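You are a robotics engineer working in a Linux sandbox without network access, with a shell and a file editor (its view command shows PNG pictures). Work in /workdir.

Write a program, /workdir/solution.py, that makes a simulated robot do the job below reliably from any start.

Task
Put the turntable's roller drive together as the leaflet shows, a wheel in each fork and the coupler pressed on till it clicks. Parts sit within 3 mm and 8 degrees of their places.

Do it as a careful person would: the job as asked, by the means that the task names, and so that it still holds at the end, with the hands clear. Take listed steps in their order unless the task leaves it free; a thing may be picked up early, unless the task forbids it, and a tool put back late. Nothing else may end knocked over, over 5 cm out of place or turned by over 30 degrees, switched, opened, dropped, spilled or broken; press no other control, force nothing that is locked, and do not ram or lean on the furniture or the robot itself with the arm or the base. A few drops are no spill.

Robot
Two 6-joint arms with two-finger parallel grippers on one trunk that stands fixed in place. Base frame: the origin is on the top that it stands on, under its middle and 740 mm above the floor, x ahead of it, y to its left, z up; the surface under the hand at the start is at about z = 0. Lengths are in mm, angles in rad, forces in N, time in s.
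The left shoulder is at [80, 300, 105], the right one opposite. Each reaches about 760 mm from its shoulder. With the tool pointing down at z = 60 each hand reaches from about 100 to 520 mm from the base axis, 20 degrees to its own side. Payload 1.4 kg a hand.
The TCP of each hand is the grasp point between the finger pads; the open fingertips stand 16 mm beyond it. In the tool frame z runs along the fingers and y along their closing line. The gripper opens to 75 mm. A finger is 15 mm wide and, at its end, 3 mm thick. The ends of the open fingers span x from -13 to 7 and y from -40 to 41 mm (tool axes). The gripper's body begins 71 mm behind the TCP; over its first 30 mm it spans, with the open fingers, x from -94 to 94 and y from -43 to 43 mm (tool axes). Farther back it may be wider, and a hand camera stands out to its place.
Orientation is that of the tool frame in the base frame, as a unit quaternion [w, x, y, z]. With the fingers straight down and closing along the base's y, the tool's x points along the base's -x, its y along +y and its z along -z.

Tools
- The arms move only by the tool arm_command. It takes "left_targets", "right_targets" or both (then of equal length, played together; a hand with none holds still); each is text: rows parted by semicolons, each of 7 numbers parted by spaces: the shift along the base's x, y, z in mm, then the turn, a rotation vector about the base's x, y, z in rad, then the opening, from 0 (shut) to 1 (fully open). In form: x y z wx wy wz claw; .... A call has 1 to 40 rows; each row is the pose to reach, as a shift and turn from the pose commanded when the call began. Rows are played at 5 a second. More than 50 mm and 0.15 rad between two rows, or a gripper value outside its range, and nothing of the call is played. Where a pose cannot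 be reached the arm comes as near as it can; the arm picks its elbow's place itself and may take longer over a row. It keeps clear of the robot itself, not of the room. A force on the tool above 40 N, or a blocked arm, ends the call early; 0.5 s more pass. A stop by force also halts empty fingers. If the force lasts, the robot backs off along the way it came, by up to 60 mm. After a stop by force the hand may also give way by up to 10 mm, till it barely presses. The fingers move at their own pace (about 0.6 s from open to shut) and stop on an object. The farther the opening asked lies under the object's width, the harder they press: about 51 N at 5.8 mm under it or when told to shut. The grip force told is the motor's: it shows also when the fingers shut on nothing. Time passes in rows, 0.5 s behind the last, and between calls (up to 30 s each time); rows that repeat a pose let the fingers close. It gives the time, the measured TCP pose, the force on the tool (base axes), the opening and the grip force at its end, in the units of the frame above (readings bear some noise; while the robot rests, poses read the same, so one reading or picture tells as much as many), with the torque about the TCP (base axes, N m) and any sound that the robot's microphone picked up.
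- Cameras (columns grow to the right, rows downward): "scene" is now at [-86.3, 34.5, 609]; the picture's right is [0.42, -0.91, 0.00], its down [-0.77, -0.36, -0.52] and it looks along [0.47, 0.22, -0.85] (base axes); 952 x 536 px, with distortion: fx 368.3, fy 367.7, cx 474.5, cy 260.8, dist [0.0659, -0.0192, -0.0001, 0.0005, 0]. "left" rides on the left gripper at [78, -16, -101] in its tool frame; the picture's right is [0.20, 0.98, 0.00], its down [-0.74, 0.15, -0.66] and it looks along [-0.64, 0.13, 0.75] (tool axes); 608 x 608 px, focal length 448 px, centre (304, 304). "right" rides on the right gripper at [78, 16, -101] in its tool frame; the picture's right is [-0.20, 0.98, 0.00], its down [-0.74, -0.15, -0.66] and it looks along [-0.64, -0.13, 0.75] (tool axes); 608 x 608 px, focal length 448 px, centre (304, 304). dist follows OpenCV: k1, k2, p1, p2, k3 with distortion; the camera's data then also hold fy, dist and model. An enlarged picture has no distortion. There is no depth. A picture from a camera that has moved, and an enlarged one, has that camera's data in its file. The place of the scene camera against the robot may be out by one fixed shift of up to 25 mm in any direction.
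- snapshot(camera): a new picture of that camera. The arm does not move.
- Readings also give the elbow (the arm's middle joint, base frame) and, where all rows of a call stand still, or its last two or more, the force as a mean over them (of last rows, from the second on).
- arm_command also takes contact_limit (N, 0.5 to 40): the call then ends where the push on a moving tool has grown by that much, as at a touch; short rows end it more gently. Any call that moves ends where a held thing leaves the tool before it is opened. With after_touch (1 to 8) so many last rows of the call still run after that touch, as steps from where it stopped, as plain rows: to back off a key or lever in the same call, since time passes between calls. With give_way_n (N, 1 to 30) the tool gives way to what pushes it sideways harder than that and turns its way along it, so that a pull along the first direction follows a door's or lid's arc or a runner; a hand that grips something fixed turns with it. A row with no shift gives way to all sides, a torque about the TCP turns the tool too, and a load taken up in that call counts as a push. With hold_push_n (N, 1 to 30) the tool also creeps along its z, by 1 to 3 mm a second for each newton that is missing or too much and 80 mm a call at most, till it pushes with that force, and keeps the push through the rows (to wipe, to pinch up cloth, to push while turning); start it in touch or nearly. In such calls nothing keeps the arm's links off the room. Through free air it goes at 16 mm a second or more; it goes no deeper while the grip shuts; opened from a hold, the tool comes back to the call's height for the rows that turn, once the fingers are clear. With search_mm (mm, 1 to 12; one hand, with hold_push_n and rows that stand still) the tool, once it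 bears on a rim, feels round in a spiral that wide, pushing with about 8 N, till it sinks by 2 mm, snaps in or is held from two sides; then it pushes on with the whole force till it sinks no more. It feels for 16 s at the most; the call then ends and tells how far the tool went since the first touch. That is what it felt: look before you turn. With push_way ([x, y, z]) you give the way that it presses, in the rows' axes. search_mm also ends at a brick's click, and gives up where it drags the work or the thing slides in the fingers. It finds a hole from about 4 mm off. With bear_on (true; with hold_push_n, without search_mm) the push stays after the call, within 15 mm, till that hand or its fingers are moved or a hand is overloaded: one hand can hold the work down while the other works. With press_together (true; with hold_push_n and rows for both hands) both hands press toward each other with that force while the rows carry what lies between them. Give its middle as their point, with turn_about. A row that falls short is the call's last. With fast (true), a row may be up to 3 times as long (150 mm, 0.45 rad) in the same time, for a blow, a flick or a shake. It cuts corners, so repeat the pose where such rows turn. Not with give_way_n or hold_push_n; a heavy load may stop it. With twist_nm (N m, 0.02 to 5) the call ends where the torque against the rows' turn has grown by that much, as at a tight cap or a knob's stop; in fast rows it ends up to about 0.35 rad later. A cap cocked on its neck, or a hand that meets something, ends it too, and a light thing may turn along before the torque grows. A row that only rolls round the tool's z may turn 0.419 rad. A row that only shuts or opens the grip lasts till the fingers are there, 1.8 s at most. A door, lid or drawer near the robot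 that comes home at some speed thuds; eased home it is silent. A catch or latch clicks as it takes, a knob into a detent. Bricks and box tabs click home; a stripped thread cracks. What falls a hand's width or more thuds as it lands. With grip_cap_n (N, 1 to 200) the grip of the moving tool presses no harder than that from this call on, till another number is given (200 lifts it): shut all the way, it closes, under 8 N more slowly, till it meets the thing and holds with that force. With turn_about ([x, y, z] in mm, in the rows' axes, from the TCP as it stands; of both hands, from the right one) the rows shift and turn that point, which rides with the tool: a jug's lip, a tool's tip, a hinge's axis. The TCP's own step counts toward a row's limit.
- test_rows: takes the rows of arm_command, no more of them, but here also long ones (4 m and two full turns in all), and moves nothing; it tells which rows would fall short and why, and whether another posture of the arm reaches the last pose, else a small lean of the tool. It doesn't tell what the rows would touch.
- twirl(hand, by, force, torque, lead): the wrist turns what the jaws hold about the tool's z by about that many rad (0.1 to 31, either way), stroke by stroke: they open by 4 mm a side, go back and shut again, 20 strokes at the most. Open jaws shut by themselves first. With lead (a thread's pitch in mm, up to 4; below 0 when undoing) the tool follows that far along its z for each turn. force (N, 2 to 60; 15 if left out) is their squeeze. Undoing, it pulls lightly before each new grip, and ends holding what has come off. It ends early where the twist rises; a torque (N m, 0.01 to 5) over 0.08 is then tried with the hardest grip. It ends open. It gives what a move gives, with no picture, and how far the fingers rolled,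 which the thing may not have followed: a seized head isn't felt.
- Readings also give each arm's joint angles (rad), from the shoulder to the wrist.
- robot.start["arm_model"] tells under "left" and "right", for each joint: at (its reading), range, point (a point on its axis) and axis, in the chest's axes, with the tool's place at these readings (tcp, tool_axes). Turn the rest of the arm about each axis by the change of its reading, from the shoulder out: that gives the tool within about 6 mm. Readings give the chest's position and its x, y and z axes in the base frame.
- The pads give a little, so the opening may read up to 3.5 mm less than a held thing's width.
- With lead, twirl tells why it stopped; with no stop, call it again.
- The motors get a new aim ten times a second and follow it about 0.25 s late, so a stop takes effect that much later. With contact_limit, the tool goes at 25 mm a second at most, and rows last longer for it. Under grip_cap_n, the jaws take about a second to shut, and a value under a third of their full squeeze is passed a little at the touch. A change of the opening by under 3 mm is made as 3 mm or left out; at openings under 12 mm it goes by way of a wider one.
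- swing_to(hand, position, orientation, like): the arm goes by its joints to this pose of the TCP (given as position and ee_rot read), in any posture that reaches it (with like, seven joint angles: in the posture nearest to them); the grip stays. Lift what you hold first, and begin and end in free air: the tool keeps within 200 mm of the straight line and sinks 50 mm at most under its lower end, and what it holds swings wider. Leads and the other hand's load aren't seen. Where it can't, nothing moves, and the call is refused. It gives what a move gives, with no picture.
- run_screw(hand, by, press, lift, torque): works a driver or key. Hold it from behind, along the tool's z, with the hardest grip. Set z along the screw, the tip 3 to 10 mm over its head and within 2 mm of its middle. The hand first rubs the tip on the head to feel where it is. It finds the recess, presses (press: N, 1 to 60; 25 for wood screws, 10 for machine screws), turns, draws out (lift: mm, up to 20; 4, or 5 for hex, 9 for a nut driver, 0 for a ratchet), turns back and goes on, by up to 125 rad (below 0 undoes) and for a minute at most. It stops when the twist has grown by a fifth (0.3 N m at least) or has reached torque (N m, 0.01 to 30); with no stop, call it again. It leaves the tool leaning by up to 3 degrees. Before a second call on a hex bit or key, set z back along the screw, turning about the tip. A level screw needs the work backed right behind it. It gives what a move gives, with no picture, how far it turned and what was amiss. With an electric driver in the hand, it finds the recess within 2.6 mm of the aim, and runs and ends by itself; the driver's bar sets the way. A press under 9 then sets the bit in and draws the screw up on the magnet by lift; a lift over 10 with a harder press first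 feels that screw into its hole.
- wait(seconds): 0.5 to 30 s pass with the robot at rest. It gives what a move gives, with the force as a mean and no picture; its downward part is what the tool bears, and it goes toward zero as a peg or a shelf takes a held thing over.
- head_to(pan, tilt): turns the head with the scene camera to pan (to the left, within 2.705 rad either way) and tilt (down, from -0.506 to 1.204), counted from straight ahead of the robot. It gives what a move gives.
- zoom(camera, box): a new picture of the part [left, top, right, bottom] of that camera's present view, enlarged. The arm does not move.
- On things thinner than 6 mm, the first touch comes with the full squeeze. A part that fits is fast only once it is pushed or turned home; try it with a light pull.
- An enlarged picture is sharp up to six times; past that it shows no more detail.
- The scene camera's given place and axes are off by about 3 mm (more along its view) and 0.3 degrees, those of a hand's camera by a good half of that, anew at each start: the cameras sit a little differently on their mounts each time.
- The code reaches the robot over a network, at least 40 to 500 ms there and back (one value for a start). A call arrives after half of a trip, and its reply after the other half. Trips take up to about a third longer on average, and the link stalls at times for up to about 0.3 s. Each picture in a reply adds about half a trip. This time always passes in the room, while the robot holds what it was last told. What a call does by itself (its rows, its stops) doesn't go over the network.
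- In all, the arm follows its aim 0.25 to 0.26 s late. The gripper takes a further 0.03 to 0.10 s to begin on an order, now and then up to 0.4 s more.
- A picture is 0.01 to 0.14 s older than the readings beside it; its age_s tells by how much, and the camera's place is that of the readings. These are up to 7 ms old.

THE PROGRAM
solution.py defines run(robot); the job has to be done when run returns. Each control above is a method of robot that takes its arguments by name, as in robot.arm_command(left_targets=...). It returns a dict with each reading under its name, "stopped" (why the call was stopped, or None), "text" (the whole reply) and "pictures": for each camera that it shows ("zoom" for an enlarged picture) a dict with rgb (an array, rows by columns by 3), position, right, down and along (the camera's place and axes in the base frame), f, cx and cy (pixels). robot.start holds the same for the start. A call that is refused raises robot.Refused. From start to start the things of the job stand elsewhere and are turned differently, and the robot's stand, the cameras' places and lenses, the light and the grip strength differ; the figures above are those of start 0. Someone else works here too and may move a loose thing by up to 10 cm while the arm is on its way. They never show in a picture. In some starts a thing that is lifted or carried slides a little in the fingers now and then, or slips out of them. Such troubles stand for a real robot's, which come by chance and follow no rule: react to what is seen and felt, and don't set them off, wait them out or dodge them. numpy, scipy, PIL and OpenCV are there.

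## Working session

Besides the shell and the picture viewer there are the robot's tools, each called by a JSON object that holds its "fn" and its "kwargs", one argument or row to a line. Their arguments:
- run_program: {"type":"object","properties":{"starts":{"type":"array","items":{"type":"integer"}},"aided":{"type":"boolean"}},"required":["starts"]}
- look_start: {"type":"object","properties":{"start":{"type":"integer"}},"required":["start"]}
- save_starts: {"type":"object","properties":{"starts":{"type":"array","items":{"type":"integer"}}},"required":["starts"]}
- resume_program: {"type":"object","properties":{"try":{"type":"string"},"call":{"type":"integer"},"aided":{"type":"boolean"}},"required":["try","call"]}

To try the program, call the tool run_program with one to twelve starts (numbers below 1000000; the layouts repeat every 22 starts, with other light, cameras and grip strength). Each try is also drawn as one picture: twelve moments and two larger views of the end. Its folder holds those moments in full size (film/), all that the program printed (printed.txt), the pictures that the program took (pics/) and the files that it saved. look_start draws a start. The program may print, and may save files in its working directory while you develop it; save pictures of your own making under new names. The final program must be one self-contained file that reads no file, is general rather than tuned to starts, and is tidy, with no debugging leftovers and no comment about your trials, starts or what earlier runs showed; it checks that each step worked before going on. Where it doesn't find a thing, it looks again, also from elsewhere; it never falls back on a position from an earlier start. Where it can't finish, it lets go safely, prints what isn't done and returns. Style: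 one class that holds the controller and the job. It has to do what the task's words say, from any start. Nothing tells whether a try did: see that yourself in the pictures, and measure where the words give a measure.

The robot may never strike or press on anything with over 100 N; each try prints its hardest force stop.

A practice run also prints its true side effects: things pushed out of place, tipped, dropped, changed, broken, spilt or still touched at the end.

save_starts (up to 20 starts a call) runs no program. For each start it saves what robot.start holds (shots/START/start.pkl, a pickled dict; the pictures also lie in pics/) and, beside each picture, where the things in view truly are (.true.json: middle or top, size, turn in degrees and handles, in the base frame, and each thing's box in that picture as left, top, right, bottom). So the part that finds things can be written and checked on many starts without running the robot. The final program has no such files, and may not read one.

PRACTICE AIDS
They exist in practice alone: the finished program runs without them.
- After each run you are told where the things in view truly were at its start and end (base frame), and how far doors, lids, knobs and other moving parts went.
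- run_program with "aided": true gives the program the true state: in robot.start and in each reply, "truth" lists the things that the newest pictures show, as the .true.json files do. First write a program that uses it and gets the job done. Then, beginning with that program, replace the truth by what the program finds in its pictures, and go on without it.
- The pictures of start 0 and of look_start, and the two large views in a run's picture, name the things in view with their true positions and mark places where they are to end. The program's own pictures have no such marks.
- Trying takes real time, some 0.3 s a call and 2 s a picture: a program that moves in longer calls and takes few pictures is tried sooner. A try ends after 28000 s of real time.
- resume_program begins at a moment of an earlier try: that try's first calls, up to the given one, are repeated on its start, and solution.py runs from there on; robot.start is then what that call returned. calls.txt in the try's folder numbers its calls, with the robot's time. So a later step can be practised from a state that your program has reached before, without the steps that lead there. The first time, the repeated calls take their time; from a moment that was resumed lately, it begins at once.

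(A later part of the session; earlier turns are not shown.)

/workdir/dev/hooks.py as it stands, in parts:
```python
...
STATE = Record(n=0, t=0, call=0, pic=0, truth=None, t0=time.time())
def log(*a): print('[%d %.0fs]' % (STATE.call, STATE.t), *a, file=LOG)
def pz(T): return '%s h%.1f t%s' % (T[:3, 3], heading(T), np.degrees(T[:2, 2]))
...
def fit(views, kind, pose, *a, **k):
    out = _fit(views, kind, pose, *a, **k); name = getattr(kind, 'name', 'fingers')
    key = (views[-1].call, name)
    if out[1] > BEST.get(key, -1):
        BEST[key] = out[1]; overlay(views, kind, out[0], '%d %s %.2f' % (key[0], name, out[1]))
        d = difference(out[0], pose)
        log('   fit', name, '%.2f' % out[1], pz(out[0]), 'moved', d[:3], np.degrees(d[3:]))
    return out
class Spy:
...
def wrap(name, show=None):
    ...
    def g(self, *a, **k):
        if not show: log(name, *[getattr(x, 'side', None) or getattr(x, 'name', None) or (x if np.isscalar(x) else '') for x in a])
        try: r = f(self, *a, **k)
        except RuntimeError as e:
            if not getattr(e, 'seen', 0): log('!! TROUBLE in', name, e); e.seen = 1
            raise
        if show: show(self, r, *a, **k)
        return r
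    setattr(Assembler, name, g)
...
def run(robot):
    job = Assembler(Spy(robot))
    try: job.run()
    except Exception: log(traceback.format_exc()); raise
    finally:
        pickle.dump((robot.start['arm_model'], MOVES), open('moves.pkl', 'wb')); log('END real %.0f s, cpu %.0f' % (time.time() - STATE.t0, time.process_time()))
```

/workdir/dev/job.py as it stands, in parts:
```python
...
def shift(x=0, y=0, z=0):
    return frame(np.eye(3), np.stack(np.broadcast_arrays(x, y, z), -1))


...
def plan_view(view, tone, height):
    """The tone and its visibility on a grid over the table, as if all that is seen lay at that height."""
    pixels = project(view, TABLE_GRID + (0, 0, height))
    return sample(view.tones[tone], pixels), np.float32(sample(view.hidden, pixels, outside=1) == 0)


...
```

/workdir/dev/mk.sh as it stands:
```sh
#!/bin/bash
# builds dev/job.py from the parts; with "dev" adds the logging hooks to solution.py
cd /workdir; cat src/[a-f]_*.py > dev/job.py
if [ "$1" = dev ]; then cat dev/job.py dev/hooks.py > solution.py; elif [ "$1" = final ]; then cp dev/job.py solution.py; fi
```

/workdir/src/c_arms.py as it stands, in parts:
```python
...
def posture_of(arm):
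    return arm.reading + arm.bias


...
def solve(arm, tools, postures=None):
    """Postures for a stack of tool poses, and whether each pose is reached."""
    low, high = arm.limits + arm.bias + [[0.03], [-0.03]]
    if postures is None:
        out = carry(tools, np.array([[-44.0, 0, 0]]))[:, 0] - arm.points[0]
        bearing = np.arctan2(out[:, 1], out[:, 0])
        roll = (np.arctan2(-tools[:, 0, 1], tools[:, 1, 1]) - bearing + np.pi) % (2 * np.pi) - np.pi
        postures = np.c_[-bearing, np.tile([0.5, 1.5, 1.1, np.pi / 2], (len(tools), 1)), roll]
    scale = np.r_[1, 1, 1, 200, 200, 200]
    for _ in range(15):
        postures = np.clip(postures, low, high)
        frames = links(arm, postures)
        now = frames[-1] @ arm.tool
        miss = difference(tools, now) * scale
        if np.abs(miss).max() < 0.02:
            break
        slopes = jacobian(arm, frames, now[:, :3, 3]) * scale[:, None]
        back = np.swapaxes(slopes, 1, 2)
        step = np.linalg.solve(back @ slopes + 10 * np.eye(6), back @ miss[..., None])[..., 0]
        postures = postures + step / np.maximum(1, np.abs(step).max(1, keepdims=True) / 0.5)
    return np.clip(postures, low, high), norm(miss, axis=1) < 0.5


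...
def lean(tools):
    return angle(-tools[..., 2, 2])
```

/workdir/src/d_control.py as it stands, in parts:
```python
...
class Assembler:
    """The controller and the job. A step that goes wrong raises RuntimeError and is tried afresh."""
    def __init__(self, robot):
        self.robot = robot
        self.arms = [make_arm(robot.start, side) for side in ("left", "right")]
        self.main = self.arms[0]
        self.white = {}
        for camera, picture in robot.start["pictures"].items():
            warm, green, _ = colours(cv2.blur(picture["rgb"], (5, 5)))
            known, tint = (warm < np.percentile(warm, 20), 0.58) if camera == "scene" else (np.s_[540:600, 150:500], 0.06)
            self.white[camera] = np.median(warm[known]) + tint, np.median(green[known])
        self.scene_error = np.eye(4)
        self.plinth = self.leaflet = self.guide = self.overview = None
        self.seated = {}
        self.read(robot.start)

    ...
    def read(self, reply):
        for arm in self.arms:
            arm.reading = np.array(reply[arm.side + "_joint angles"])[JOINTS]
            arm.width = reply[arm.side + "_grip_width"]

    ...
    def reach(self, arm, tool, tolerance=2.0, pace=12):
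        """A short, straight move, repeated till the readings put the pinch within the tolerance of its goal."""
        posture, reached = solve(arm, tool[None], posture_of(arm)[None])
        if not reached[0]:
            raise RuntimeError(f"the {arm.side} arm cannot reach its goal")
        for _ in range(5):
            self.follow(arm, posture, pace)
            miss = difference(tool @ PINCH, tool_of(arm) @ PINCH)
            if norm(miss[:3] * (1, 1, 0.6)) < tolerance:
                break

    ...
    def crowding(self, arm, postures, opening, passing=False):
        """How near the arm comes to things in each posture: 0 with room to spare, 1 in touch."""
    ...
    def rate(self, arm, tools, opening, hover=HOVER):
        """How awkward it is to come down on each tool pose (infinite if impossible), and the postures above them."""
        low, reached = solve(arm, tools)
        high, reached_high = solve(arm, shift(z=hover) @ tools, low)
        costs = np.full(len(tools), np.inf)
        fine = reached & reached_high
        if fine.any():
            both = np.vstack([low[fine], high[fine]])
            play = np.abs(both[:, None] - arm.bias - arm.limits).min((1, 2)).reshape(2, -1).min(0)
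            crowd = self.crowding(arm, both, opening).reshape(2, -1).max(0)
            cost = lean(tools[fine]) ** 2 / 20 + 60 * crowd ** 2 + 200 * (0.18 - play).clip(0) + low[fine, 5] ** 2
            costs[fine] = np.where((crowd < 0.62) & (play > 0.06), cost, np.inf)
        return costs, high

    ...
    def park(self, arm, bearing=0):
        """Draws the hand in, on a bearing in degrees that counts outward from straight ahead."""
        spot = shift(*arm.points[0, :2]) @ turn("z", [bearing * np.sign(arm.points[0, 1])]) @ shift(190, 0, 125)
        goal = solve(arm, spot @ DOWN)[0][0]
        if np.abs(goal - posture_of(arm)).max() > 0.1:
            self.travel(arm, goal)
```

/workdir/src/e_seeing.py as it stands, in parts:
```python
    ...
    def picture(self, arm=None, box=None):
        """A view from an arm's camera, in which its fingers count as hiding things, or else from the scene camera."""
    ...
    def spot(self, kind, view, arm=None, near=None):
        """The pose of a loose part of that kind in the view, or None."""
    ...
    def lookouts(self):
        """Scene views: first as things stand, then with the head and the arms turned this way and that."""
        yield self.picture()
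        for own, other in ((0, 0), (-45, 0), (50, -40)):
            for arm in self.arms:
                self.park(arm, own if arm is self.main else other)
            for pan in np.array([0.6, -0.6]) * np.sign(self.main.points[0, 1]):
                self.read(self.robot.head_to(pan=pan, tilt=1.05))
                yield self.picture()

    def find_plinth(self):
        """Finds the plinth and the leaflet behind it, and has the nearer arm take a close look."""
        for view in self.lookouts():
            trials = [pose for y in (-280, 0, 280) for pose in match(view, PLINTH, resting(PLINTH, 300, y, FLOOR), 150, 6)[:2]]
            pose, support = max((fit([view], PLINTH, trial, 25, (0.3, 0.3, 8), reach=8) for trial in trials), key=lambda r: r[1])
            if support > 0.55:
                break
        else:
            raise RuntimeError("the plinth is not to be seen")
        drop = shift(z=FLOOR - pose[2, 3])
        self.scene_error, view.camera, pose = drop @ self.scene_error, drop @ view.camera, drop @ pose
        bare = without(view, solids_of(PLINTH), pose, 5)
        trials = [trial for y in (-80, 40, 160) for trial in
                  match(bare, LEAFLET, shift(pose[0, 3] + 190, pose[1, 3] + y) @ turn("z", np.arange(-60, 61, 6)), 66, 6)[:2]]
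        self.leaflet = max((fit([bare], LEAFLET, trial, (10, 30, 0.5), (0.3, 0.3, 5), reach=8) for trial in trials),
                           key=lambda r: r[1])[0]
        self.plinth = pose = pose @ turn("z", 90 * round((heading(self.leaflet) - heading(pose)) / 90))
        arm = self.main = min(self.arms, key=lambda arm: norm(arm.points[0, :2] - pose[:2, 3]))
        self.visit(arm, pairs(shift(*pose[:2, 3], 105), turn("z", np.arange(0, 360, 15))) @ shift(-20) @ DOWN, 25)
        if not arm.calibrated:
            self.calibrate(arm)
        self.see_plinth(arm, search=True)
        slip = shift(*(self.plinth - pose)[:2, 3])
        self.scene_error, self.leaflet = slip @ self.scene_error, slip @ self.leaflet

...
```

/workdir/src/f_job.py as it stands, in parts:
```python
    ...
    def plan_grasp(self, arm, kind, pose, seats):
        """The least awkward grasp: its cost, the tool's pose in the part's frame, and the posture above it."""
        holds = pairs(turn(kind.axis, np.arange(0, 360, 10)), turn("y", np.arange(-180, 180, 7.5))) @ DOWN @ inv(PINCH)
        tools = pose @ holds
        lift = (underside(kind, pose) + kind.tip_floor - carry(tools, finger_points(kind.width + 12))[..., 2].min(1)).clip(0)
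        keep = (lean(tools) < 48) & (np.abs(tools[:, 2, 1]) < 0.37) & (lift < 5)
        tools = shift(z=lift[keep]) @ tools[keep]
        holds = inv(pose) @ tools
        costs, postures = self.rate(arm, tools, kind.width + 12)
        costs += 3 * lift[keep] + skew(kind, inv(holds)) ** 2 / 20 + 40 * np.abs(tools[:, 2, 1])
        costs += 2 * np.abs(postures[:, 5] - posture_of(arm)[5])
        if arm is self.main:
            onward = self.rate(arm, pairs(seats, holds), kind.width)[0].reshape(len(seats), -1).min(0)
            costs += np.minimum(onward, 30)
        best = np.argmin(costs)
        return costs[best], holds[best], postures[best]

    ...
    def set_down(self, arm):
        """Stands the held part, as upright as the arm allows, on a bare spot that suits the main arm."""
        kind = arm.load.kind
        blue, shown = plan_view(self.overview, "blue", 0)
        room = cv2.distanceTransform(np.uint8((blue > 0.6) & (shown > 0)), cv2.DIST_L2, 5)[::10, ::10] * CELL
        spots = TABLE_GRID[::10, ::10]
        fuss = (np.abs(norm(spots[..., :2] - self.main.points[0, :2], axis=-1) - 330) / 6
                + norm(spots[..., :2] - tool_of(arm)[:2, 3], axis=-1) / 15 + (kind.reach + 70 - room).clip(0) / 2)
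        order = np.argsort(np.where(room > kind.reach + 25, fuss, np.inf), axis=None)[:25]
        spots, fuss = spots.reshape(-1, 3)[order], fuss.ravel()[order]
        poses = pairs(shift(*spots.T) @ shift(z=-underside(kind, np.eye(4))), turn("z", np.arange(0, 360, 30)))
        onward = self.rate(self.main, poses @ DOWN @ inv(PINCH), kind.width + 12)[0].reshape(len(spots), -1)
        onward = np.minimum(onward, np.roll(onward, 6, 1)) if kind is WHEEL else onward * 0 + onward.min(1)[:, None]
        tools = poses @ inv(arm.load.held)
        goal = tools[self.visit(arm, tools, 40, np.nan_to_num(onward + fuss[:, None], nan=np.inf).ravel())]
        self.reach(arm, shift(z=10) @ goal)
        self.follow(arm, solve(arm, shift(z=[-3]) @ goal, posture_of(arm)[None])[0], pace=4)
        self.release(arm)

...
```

```bash
cd /workdir; python - <<'E'
import re
def sub(f,a,b):
    s=open(f).read(); assert s.count(a)==1,(f,a,s.count(a)); open(f,'w').write(s.replace(a,b))
sub('src/c_arms.py','"""Postures for a stack of tool poses, and whether each pose is reached."""','"""Postures for a stack of tool poses, and by how much each falls short (a degree counts as 3.5 mm)."""')
sub('src/c_arms.py','norm(miss, axis=1) < 0.5','norm(miss, axis=1)')
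sub('src/d_control.py','''posture, reached = solve(arm, tool[None], posture_of(arm)[None])
        if not reached[0]:''','''posture, short = solve(arm, tool[None], posture_of(arm)[None])
        if short[0] > 5:''')
sub('src/d_control.py','''        low, reached = solve(arm, tools)
        high, reached_high = solve(arm, shift(z=hover) @ tools, low)
        costs = np.full(len(tools), np.inf)
        fine = reached & reached_high
        if fine.any():
            both = np.vstack([low[fine], high[fine]])
            play = np.abs(both[:, None] - arm.bias - arm.limits).min((1, 2)).reshape(2, -1).min(0)
            crowd = self.crowding(arm, both, opening).reshape(2, -1).max(0)
            cost = lean(tools[fine]) ** 2 / 20 + 60 * crowd ** 2 + 200 * (0.18 - play).clip(0) + low[fine, 5] ** 2
''','''        low, short = solve(arm, tools)
        high, short_above = solve(arm, shift(z=hover) @ tools, low)
        costs = np.full(len(tools), np.inf)
        fine = (short < 0.5) & (short_above < 10)
        if fine.any():
            low = low[fine]
            play = np.abs(low[:, None] - arm.bias - arm.limits).min((1, 2))
            crowd = self.crowding(arm, np.vstack([low, high[fine]]), opening).reshape(2, -1).max(0)
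            cost = lean(tools[fine]) ** 2 / 20 + 60 * crowd ** 2 + 200 * (0.2 - play).clip(0) + low[:, 5] ** 2
''')
sub('src/d_control.py',"self.plinth = self.leaflet = self.guide = self.overview = None","self.plinth = self.leaflet = self.guide = None")
sub('src/e_seeing.py','''        """Scene views: first as things stand, then with the head and the arms turned this way and that."""
        yield self.picture()
        for own, other in ((0, 0), (-45, 0), (50, -40)):
            for arm in self.arms:
                self.park(arm, own if arm is self.main else other)
            for pan in np.array([0.6, -0.6]) * np.sign(self.main.points[0, 1]):
                self.read(self.robot.head_to(pan=pan, tilt=1.05))
                yield self.picture()
''','''        """Views, and the arms that take them: first as things stand, then with head and arms turned this way and that."""
        yield self.picture(), None
        bearings = ((0, 0), (-45, -45)) if self.plinth is None else ((50, 0), (-50, 0), (0, -45), (95, -90), (-95, 0))
        for own, other in bearings:
            for arm in sorted(self.arms, key=lambda arm: arm is self.main):
                self.park(arm, own if arm is self.main else other)
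            if self.plinth is not None:
                yield self.picture(self.main), self.main
            for pan in np.array([0.6, -0.6]) * np.sign(self.main.points[0, 1]):
                self.read(self.robot.head_to(pan=pan, tilt=1.05))
                yield self.picture(), None
''')
sub('src/e_seeing.py',"        for view in self.lookouts():\n            trials","        for view, _ in self.lookouts():\n            trials")
sub('src/e_seeing.py','''        for view in self.lookouts():
            pose = self.spot(kind, view)
            if pose is not None:
                self.overview = view
                return pose''','''        for view, arm in self.lookouts():
            pose = self.spot(kind, view, arm)
            if pose is not None:
                return pose''')
sub('src/f_job.py','''        blue, shown = plan_view(self.overview, "blue", 0)''','''        self.read(self.robot.head_to(pan=0.35 * np.sign(self.main.points[0, 1]), tilt=1.05))
        blue, shown = plan_view(self.picture(), "blue", 0)''')
sub('src/f_job.py',"costs += np.minimum(onward, 30)","costs += np.minimum(onward, 50)")
sub('dev/hooks.py',"    job = Assembler(Spy(robot))","    job = Assembler(Spy(robot)); STATE.job = job")
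sub('dev/hooks.py',"            if not getattr(e, 'seen', 0): log('!! TROUBLE in', name, e); e.seen = 1\n","""            if not getattr(e, 'seen', 0):
                log('!! TROUBLE in', name, e); e.seen = 1; STATE.n += 1
                if STATE.n > MAXTROUBLE: raise KeyboardInterrupt
""")
sub('dev/hooks.py',"def log(*a)","MAXTROUBLE = 2\ndef log(*a)")
sub('dev/hooks.py',"    except Exception: log(","    except KeyboardInterrupt: print('dev stop')\n    except Exception: log(")
sub('dev/hooks.py',"        log('   fit', name,","        if out[1] > .25: log('   fit', name,")
E
dev/mk.sh dev
```

```text
(no output)
```

{"fn": "run_program", "kwargs": {
  "starts": [1,3],
  "aided": true
}}

```text
start 1: the program ran to its end; ended at 429 s after 349 calls; force stops 0; side effects: tt wheel2 is still touched; picture: runs/012_start1/film.png
truly, at the start (base frame, mm): turntable plinth middle [323.0, 360.0, 30.0], turned -80.0 degrees; roller guide middle [353.0, 619.0, 8.0], turned 25.0 degrees; turntable wheel middle [308.0, 21.0, 11.0], turned 44.0 degrees; turntable wheel middle [206.0, 163.0, 11.0], turned -41.0 degrees; drive coupler middle [394.0, 78.0, 9.0], turned 179.0 degrees; wheel rest middle [232.0, 15.0, 4.0], turned -90.0 degrees
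truly, at the end (base frame, mm): turntable plinth middle [323.0, 360.0, 30.0], turned -80.0 degrees; roller guide middle [340.0, 362.0, 42.0], turned -86.0 degrees; turntable wheel middle [404.0, 365.0, 45.0], turned -176.0 degrees; turntable wheel middle [311.0, 129.0, 51.0], turned -33.0 degrees; drive coupler middle [394.0, 78.0, 9.0], turned 179.0 degrees; wheel rest middle [232.0, 15.0, 4.0], turned -90.0 degrees; leaflet middle [589.0, 344.0, 133.0], turned -89.0 degrees
roller guide 0 support 0.8206388206388207 [-0.24  0.06 -0.77 -0.17 -0.03 -2.61]
wheel 0 support 0.6352941176470588 [ 2.65 -2.54 -3.3   2.96  1.64 -1.63]
the wheel is not to be made out in the fingers
the left arm has no clear posture for its next step
dev stop

start 3: the program ran to its end; ended at 214 s after 240 calls; force stops 0; side effects: none; picture: runs/012_start3/film.png
truly, at the start (base frame, mm): turntable plinth middle [315.0, 259.0, 30.0], turned -98.0 degrees; roller guide middle [247.0, 548.0, 8.0], turned 101.0 degrees; turntable wheel middle [88.0, 36.0, 11.0], turned 41.0 degrees; turntable wheel middle [373.0, -129.0, 11.0], turned -4.0 degrees; turntable wheel middle [255.0, 60.0, 11.0], turned -4.0 degrees; drive coupler middle [285.0, -46.0, 9.0], turned -101.0 degrees; leaflet middle [588.0, 300.0, 133.0], turned -90.0 degrees; wheel rest middle [232.0, -85.0, 4.0], turned -90.0 degrees
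truly, at the end (base frame, mm): turntable plinth middle [315.0, 259.0, 30.0], turned -98.0 degrees; roller guide middle [309.0, 274.0, 42.0], turned 21.0 degrees; turntable wheel middle [88.0, 36.0, 11.0], turned 41.0 degrees; turntable wheel middle [373.0, -129.0, 11.0], turned -4.0 degrees; turntable wheel middle [255.0, 60.0, 11.0], turned -4.0 degrees; drive coupler middle [285.0, -46.0, 9.0], turned -101.0 degrees; wheel rest middle [232.0, -85.0, 4.0], turned -90.0 degrees; leaflet middle [588.0, 300.0, 133.0], turned -90.0 degrees
the plinth is not where it was seen
the plinth is not where it was seen
solution.py:922: RuntimeWarning: invalid value encountered in multiply
  onward = np.minimum(onward, np.roll(onward, 6, 1)) if kind is WHEEL else onward * 0 + onward.min(1)[:, None]
dev stop
```

```bash
cd /workdir/runs/012_start1; grep -v TRUTH log.txt | cut -c1-190 | sed -n 14,150p
```

```text
[9 17s]    fit plinth 0.64 [324.1  353.68  35.06] h7.5 t[0.94 2.43] moved [-0.64 -0.99  5.06] [-2.54  1.14 -2.83]
[9 17s]    bias [ 0.   -0.02 -0.04 -1.35  2.16 -0.  ] plinth [330.02 364.95  35.3 ] h7.5 t[0.01 0.02]
[9 17s] fetch roller guide 
[9 17s] find roller guide
[14 17s] park right 0
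[14 17s] park left 50
[15 28s]    follow l [181.47 444.79 114.88] err [-0.24 -0.37  1.38] dq [-1. -2. -4.  6. -2. -2.] F [2.0, 1.1, 0.5] w 75.0
[17 28s]    fit roller guide 0.89 [369.09 607.73  18.63] h112.8 t[-0.18 -1.6 ] moved [-3.91 -9.27  5.63] [ 1.6  -0.22  2.84]
[17 28s]    fit roller guide 0.89 [369.07 607.7   18.65] h112.8 t[-0.18 -1.59] moved [-0.93 -4.8   5.65] [ 1.6  -0.15 -2.16]
[17 28s]    plan left cost 1.9 lean 2 q [-0.82  0.87  0.75  1.48  1.59  0.45]
[17 28s]    plan right cost inf lean 46 q [1.08 1.28 0.56 1.25 0.57 0.65]
[17 28s] pick left roller guide  
[18 31s] grip left 53.9 -> 54.1 0.0
[18 31s]    plan left cost 1.9 lean 2 q [-0.82  0.87  0.75  1.48  1.59  0.45]
[19 38s]    follow l [370.19 610.52  70.79] err [-1.25  0.27  2.56] dq [ -1. -12.  11.  -5.   2.  -3.] F [-4.0, -4.0, -1.8] w 54.1
[21 38s]    fit roller guide 0.73 [361.12 613.78  14.04] h112.5 t[-0.3  -1.86] moved [-1.38 -3.22  1.04] [ 1.85 -0.34  2.48]
[21 38s]    fit roller guide 0.74 [361.12 613.79  14.03] h112.5 t[-0.3  -1.86] moved [ -2.88 -10.71   1.03] [ 1.84 -0.43  7.47]
[21 38s]    plan left cost 1.0 lean 1 q [-0.85  0.85  0.82  1.46  1.58  0.44]
[21 38s] descend left  
[22 38s]    fit roller guide 0.73 [358.07 611.92  14.2 ] h113.5 t[ 0.11 -1.26] moved [-0.08 -0.11  0.21] [0.02 0.2  0.08]
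[23 42s]    follow l [357.97 609.    32.16] err [-0.03 -0.7  -3.33] dq [ 1.  3.  9. -8. -1.  1.] F [-0.7, -1.6, 0.4] w 54.1
[24 42s]    fit roller guide 0.74 [355.81 611.58  14.27] h114.1 t[-0.07 -0.86] moved [-2.19  1.88  0.77] [ 0.04 -0.24  0.41]
[25 44s]    follow l [355.15 609.92  33.22] err [-0.15 -0.3  -2.2 ] dq [-2.  9. -5.  4. -5. -3.] F [0.1, -0.4, -1.4] w 54.1
[26 44s]    fit roller guide 0.75 [355.47 609.24  13.47] h113.7 t[ 0.05 -0.23] moved [ 0.17 -0.98  0.05] [-0.29  0.02 -0.22]
[27 46s]    follow l [355.53 607.97  11.51] err [ 0.12 -0.95 -1.65] dq [ 2. -2. 10. -8.  2.  0.] F [2.7, 2.1, 1.2] w 54.1
[28 47s]    follow l [354.79 607.72  12.83] err [-0.62 -1.2  -0.33] dq [-1. -1.  4.  1. -3.  0.] F [-2.5, -3.0, -1.3] w 54.1
[29 48s]    follow l [356.98 612.1   13.24] err [1.57 3.19 0.08] dq [ -1.   5. -11.  -4.   4.   0.] F [-1.6, -2.5, -1.8] w 54.1
[30 49s]    follow l [355.69 608.25  12.23] err [ 0.29 -0.67 -0.92] dq [ 0.  3. -1.  1. -2.  2.] F [1.0, 1.8, 0.7] w 54.1
[31 49s]    fit roller guide 0.73 [356.3  607.28  13.48] h113.2 t[ 0.25 -0.39] moved [ 0.89 -1.64  0.32] [ 0.24  0.19 -0.45]
[32 51s]    follow l [355.92 608.2   11.45] err [-0.43  1.31 -1.78] dq [ -2.  -2.   9. -12.   2.  -2.] F [0.5, 0.0, 0.6] w 54.1
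[33 52s]    follow l [357.13 604.71  12.76] err [ 0.78 -2.19 -0.46] dq [ 3.  0.  2.  2. -3.  3.] F [-1.6, -1.0, -0.3] w 54.1
[34 53s]    follow l [357.06 609.96  15.17] err [0.71 3.07 1.95] dq [-2. -2. -7. -3.  4. -1.] F [1.1, 0.9, 0.7] w 54.1
[35 54s]    follow l [355.95 604.32  14.23] err [-0.4  -2.58  1.01] dq [ 3. -2.  0.  9. -0.  1.] F [1.3, 1.2, 1.4] w 54.1
[36 56s]    follow l [355.58 607.82  12.98] err [-0.77  0.92 -0.25] dq [-2.  0.  0. -1.  2. -2.] F [-1.9, -2.9, -1.0] w 54.1
[37 56s]    fit roller guide 0.71 [355.15 608.89  12.06] h113.2 t[ 0.09 -0.33] moved [-1.2   1.99 -1.17] [ 0.08 -0.11 -0.01]
[38 58s]    follow l [355.4  608.69  11.76] err [ 0.26  0.1  -1.06] dq [-1. -3.  9. -9. -3.  2.] F [1.1, 1.9, 1.2] w 54.1
[39 58s]    fit roller guide 0.75 [355.14 608.94  13.68] h113.2 t[ 1.39 -0.72] moved [-0.    0.35  0.86] [0.44 1.37 0.06]
[40 59s]    follow l [354.94 608.32  15.83] err [-1.31 -0.55  2.1 ] dq [ -2. -12.  13.  -4.  -2.  -1.] F [-2.1, -2.6, -0.6] w 54.1
[41 60s]    follow l [356.02 609.55  14.82] err [-0.23  0.68  1.09] dq [-2. -3.  1. -1. -2. -1.] F [-2.3, -1.7, 0.1] w 54.1
[42 62s]    follow l [357.6  609.29  15.54] err [1.35 0.42 1.81] dq [  3.   2. -11.   6.   2.  -3.] F [-2.4, -1.8, 0.0] w 54.1
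[43 63s]    follow l [357.4  608.34  13.03] err [ 1.15 -0.53 -0.69] dq [-0. -1.  5. -6. -7.  1.] F [2.8, 2.9, 1.2] w 54.1
[44 64s]    follow l [356.   606.98  13.31] err [-0.25 -1.9  -0.41] dq [ 3. -0.  3.  3.  0. -3.] F [-3.1, -3.2, -0.1] w 54.1
[45 64s]    fit roller guide 0.73 [356.23 607.04  13.24] h112.8 t[-0.18 -0.02] moved [-0.03 -1.83 -0.48] [-0.51 -1.16 -0.6 ]
[46 67s] grip left 0 -> 38.9 22.0
[47 69s]    follow l [353.45 604.63  50.28] err [-1.73 -2.58 -5.29] dq [  0.  -1.  26. -11.  -2.   2.] F [-1.7, -1.4, -1.7] w 38.9
[48 69s]    fit roller guide 0.94 [353.63 605.47  49.95] h112.7 t[0.48 0.46] moved [ 0.14  0.72 -0.27] [ 0.13  0.05 -0.18]
[48 69s]    held [-0.36  0.06 11.82] [  1.36   0.22 -39.54] skew 1.3
[48 69s] insert roller guide 0
[50 78s]    follow l [329.09 364.65  97.47] err [-0.17 -0.7  -1.15] dq [ 0.  4.  0.  1. -3. -1.] F [2.5, 0.6, 0.2] w 38.9
[50 78s] descend left  
[51 78s]    fit plinth 0.26 [321.68 369.38  46.46] h4.5 t[ 1.94 -1.11] moved [-8.34  4.43 11.16] [ 1.09  1.96 -3.01]
[51 78s]    fit plinth 0.67 [321.32 362.22  30.18] h7.1 t[-3.07  2.45] moved [-3.7   2.27 -0.12] [-2.42 -3.1  -0.5 ]
[51 78s]    fit plinth 0.70 [321.24 362.21  30.17] h7.1 t[-3.12  2.42] moved [ 1.22  2.26 -5.13] [-2.38 -3.14 -0.46]
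[51 78s]    bias [-0.95  0.92 -0.86  1.66  2.63 -0.59] plinth [314.8  372.8   34.44] h6.4 t[-1.07  0.92]
[52 78s]    fit roller guide 0.94 [325.69 372.99 101.28] h6.9 t[ 2.33 -1.43] moved [-0.1   0.04  0.18] [0.14 0.01 0.04]
[52 78s]    held [-0.24  0.04 11.65] [  1.22   0.27 -39.58] skew 1.2
[53 81s]    follow l [312.51 373.56  79.44] err [-1.39  0.18 -0.13] dq [-1. -1.  2.  3.  1. -2.] F [1.8, -0.2, 0.4] w 38.9
[54 81s]    fit plinth 0.80 [317.35 372.12  33.61] h4.4 t[ 2.21 -0.5 ] moved [ 2.55 -0.68 -0.83] [ 1.39  3.27 -2.03]
[54 81s]    bias [-0.6   0.47 -0.91  0.83  2.17 -1.14] plinth [323.47 369.94  35.32] h3.5 t[ 0.81 -0.3 ]
[55 81s]    fit roller guide 0.94 [318.22 371.21  80.85] h5.4 t[-2.16  1.2 ] moved [ 0.03 -0.04 -0.04] [-0.03  0.03 -0.04]
[55 81s]    held [-0.29  0.02 11.69] [  1.26   0.29 -39.55] skew 1.3
[56 84s]    follow l [321.35 371.7   80.8 ] err [-1.64  1.39  0.29] dq [-5. -1.  0.  5.  1. -3.] F [-2.6, 0.8, -1.5] w 38.9
[57 84s]    fit plinth 0.78 [322.33 369.15  35.7 ] h3.2 t[ 1.28 -0.26] moved [-1.14 -0.78  0.38] [-0.05  0.47 -0.3 ]
[57 84s]    bias [-0.17  0.39 -0.9   0.23  1.94 -0.82] plinth [325.91 366.48  35.5 ] h3.1 t[ 0.59 -0.12]
[58 84s]    fit roller guide 0.95 [325.04 368.73  80.42] h3.4 t[ 0.37 -0.2 ] moved [-0.02  0.03  0.03] [ 0.01 -0.04  0.01]
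[58 84s]    held [-0.26  0.04 11.65] [  1.23   0.26 -39.56] skew 1.2
[59 86s]    follow l [325.98 365.39  68.38] err [ 0.57 -1.49  0.72] dq [ 3. -3. -1. -1. -3.  6.] F [0.9, -0.3, 0.1] w 38.9
[60 88s]    follow l [324.86 367.47  67.39] err [-0.55  0.59 -0.27] dq [-1.  2. -1.  2.  2. -1.] F [-0.8, -0.7, 1.9] w 38.9
[61 88s]    fit plinth 0.77 [327.21 366.85  35.63] h2.6 t[ 0.39 -0.05] moved [1.3  0.37 0.13] [-0.07 -0.2  -0.51]
[61 88s]    bias [-0.11  0.43 -0.88  0.01  1.88 -0.76] plinth [328.25 366.41  35.25] h2.5 t[ 0.21 -0.01]
[62 88s]    fit roller guide 0.94 [326.42 366.64  66.9 ] h3.1 t[ 0.6  -0.22] moved [-0.02  0.02  0.06] [ 0.05 -0.05  0.01]
[62 88s]    held [-0.23  0.04 11.59] [  1.17   0.22 -39.57] skew 1.2
[63 90s]    follow l [328.39 366.33  66.49] err [ 0.69 -0.47 -0.86] dq [ 0.  1.  2. -5. -3.  2.] F [-1.9, -0.6, -0.7] w 38.9
[64 91s]    follow l [326.98 367.44  66.82] err [-0.72  0.63 -0.54] dq [-1.  1.  2.  1.  1. -7.] F [-2.0, -1.3, -1.8] w 38.9
[65 92s]    follow l [330.36 365.77  68.27] err [ 2.67 -1.03  0.91] dq [ 2.  1. -6. -3. -4.  4.] F [1.0, -0.5, -0.7] w 38.9
[66 94s]    follow l [327.37 367.69  67.33] err [-0.32  0.88 -0.03] dq [-1. -1.  2. -1.  3. -2.] F [1.8, 0.1, 0.0] w 38.9
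[67 94s]    fit plinth 0.76 [327.78 366.74  35.43] h2.3 t[ 0.19 -0.01] moved [-0.48  0.34  0.18] [-0.01 -0.02 -0.26]
[67 94s]    bias [-0.09  0.46 -0.87 -0.12  1.86 -0.73] plinth [328.26 366.63  35.15] h2.3 t[0.11 0.  ]
[68 94s]    fit roller guide 0.94 [328.42 367.16  66.96] h2.5 t[ 0.17 -0.27] moved [-0.   -0.02  0.01] [0.06 0.03 0.  ]
[68 94s]    held [-0.24  0.02 11.58] [  1.12   0.27 -39.57] skew 1.1
[69 96s]    follow l [327.46 366.45  56.52] err [-0.23 -0.61  0.28] dq [ 1. -5.  4. -3. -2. -1.] F [1.2, 0.0, 0.8] w 38.9
[70 96s]    fit plinth 0.77 [328.33 366.23  34.25] h1.8 t[0.2  0.05] moved [ 0.06 -0.41 -0.91] [-0.04  0.08 -0.52]
[70 96s]    bias [-0.1   0.38 -0.94 -0.13  1.87 -0.75] plinth [328.89 366.41  34.89] h1.8 t[0.03 0.01]
[71 96s]    fit roller guide 0.92 [328.61 366.17  56.98] h2.1 t[-0.29  0.21] moved [ 0.06 -0.02 -0.1 ] [-0.15 -0.02 -0.08]
[71 96s]    held [-0.3   0.04 11.68] [  1.26   0.21 -39.49] skew 1.3
[72 98s]    follow l [328.3  366.47  48.11] err [ 0.06 -0.4   0.04] dq [ 1. -4.  4. -4. -1.  1.] F [0.3, 0.6, 3.3] w 38.9
[73 98s]    fit plinth 0.80 [329.11 365.9   35.29] h1.0 t[-0.04 -0.03] moved [ 0.22 -0.52  0.4 ] [ 0.04 -0.07 -0.74]
[73 98s]    bias [-0.1   0.41 -0.92 -0.14  1.86 -0.75] plinth [329.   365.82  35.05] h1.0 t[ 0.01 -0.01]
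[74 98s]    fit roller guide 0.83 [328.75 365.95  47.91] h1.9 t[-0.01 -0.33] moved [-0.11  0.    0.22] [0.4  0.15 0.12]
[74 98s]    held [-0.21 -0.02 11.46] [  0.92   0.48 -39.6 ] skew 1.0
[74 98s] release left
[75 102s] grip left 49.9 -> 50.0 0.1
[76 103s]    follow l [326.94 367.06  94.77] err [-0.95 -0.02 -0.23] dq [-2. -1.  2.  1. -2.  3.] F [0.4, -1.0, -0.9] w 50.0
[77 103s]    fit plinth 0.65 [328.57 366.13  35.53] h4.2 t[ 0.06 -0.11] moved [-0.43  0.31  0.48] [0.1  0.05 3.15]
[77 103s]    bias [-0.09  0.44 -0.87 -0.21  1.8  -0.76] plinth [328.67 365.87  35.13] h4.2 t[ 0.06 -0.05]
[78 103s]    fit roller guide 0.82 [328.44 365.9   47.35] h1.5 t[0.02 0.12] moved [-0.25  0.04 -0.77] [-0.17 -0.04 -2.62]
[78 103s] SEATED roller guide 0 True
[78 103s] let_go
[78 103s] fetch wheel 
[78 103s] find wheel
[80 103s]    fit wheel 0.26 [ 324.81 -324.91   18.41] h71.1 t[17.77 22.75] moved [-0.19  7.59  8.41] [27.57 -4.76  4.43]
[81 103s]    fit wheel 0.99 [316.56  26.69   8.76] h43.4 t[ 1.84 -0.99] moved [ 0.56  0.69 -2.24] [1.04 1.81 3.36]
[81 103s]    plan left cost 3.5 lean 1 q [ 0.93  0.42  1.53  1.19  1.56 -1.46]
[81 103s]    plan right cost 0.3 lean 1 q [0.89 0.81 0.91 1.43 1.57 0.13]
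[81 103s] pick left wheel  
[82 109s] grip left 36 -> 35.0 0.1
[82 109s]    plan left cost 3.5 lean 1 q [ 0.93  0.42  1.53  1.19  1.56 -1.46]
[83 115s]    follow l [317.11  24.87  59.53] err [ 0.56 -1.81  0.77] dq [-1.  2. -7.  1. -6. -1.] F [-1.1, 3.2, -0.3] w 35.0
[85 115s]    fit wheel 0.98 [313.15  17.53  11.43] h40.4 t[-0.52  2.14] moved [0.15 0.53 0.43] [-2.14 -0.51  0.46]
[85 115s]    plan left cost 2.4 lean 1 q [ 0.95  0.43  1.5   1.21  1.55 -1.49]
[85 115s] descend left  
[86 115s]    fit wheel 1.00 [313.23  17.7   11.41] h40.4 t[-0.61  2.23] moved [0.05 0.14 0.11] [-1.61 -1.37  0.  ]
[87 119s]    follow l [314.47  17.37  34.8 ] err [ 1.25 -0.39  1.54] dq [-2.  1. -8.  5. -0. -1.] F [0.0, 0.2, -0.5] w 35.0
[88 119s]    fit wheel 0.99 [313.68  17.3   10.76] h40.4 t[0.19 1.19] moved [ 0.45 -0.46 -0.51] [-0.58 -0.57  0.02]
[89 121s]    follow l [313.68  18.47  12.94] err [-0.05  1.19  2.04] dq [ -1. -10.   7.  -1.   1.  -1.] F [0.5, -0.7, 0.2] w 35.0
[90 122s]    follow l [311.79  18.56   9.11] err [-1.93  1.29 -1.79] dq [ 1.  3.  3.  4. -3.  1.] F [-2.4, 1.8, -0.5] w 35.0
[91 124s]    follow l [316.01  17.21   9.82] err [ 2.28 -0.07 -1.08] dq [-4.  2.  2. -8.  1. -6.] F [1.5, -1.6, -0.2] w 35.0
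[92 125s]    follow l [313.16  16.65  10.15] err [-0.56 -0.62 -0.75] dq [ 1.  2. -0. -1. -3.  1.] F [-1.1, 1.7, -1.1] w 35.0
[93 125s]    fit wheel 0.94 [313.89  18.02  11.61] h40.5 t[0.98 0.31] moved [0.16 0.74 0.71] [0.3  0.3  0.03]
[94 127s]    follow l [313.63  18.91  10.85] err [-0.21  0.77 -0.51] dq [ 0.  2. -1.  3.  2. -3.] F [-0.1, 0.9, 0.0] w 35.0
[95 127s]    fit wheel 0.97 [314.67  18.43  11.65] h40.6 t[0.92 0.59] moved [0.83 0.3  0.29] [-0.02  0.18  0.13]
[96 129s]    follow l [315.52  17.11  11.3 ] err [ 0.91 -1.47 -0.09] dq [-1. -1.  1. -8. -3.  1.] F [0.3, -2.0, -0.3] w 35.0
[97 130s]    follow l [313.52  18.85  11.66] err [-1.09  0.28  0.27] dq [ 3.  0. -1.  6.  2. -4.] F [-0.4, -0.5, 0.4] w 35.0
[98 131s]    follow l [315.08  17.71  10.82] err [ 0.47 -0.87 -0.57] dq [-1. -1.  3. -8. -3.  3.] F [1.2, -0.8, 0.8] w 35.0
[99 132s]    follow l [312.88  19.08  11.06] err [-1.73  0.5  -0.33] dq [ 4. -1.  3.  3.  2. -1.] F [-0.5, 0.5, -0.3] w 35.0
[100 133s]    follow l [315.11  17.07  12.07] err [ 0.49 -1.5   0.67] dq [-1.  0. -4. -1. -5.  1.] F [-1.0, 1.8, -1.1] w 35.0
[101 133s]    fit wheel 0.97 [315.16  18.7   10.54] h40.8 t[-0.72  2.36] moved [ 0.55  0.13 -0.84] [-1.7  -1.56  0.26]
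[102 135s]    follow l [314.82  17.1   11.39] err [-0.46 -1.54  0.6 ] dq [ 4. -1. -0. -3.  1.  0.] F [-0.4, 2.3, -0.5] w 35.0
[103 136s]    follow l [313.36  19.18  10.54] err [-1.91  0.54 -0.25] dq [ 2.  1. -0.  6. -3.  0.] F [0.6, -1.4, 0.8] w 35.0
[104 137s]    follow l [316.51  18.63  11.39] err [ 1.24 -0.01  0.6 ] dq [-2. -1. -0. -3.  1.  0.] F [1.0, -1.1, 0.7] w 35.0
[105 138s]    follow l [312.86  18.61  10.54] err [-2.42 -0.03 -0.25] dq [ 4.  1. -0.  6. -3. -2.] F [-0.2, 0.4, 0.3] w 35.0
[106 140s]    follow l [316.75  18.29  11.39] err [ 1.48 -0.35  0.59] dq [-2. -1. -0. -5.  1.  2.] F [1.6, -1.2, 0.4] w 35.0
[107 140s]    fit wheel 0.97 [315.82  19.    11.96] h40.8 t[0.67 0.73] moved [0.54 0.36 1.18] [-0.06 -0.05  0.01]
[108 142s]    follow l [314.31  18.93  10.08] err [-1.39 -0.3  -1.48] dq [ 1.  1.  4. -3. -4. -0.] F [-0.4, 0.7, -0.8] w 35.0
[109 143s]    follow l [316.1   19.91  11.48] err [ 0.4   0.69 -0.08] dq [-2.  1. -1.  2.  1. -0.] F [0.1, -0.1, -0.9] w 35.0
[110 143s]    fit wheel 0.98 [315.73  19.34  11.03] h40.8 t[0.9  0.57] moved [ 0.03  0.12 -0.52] [-0.    0.12 -0.02]
[111 145s] grip left 0 -> 21.1 21.0
```

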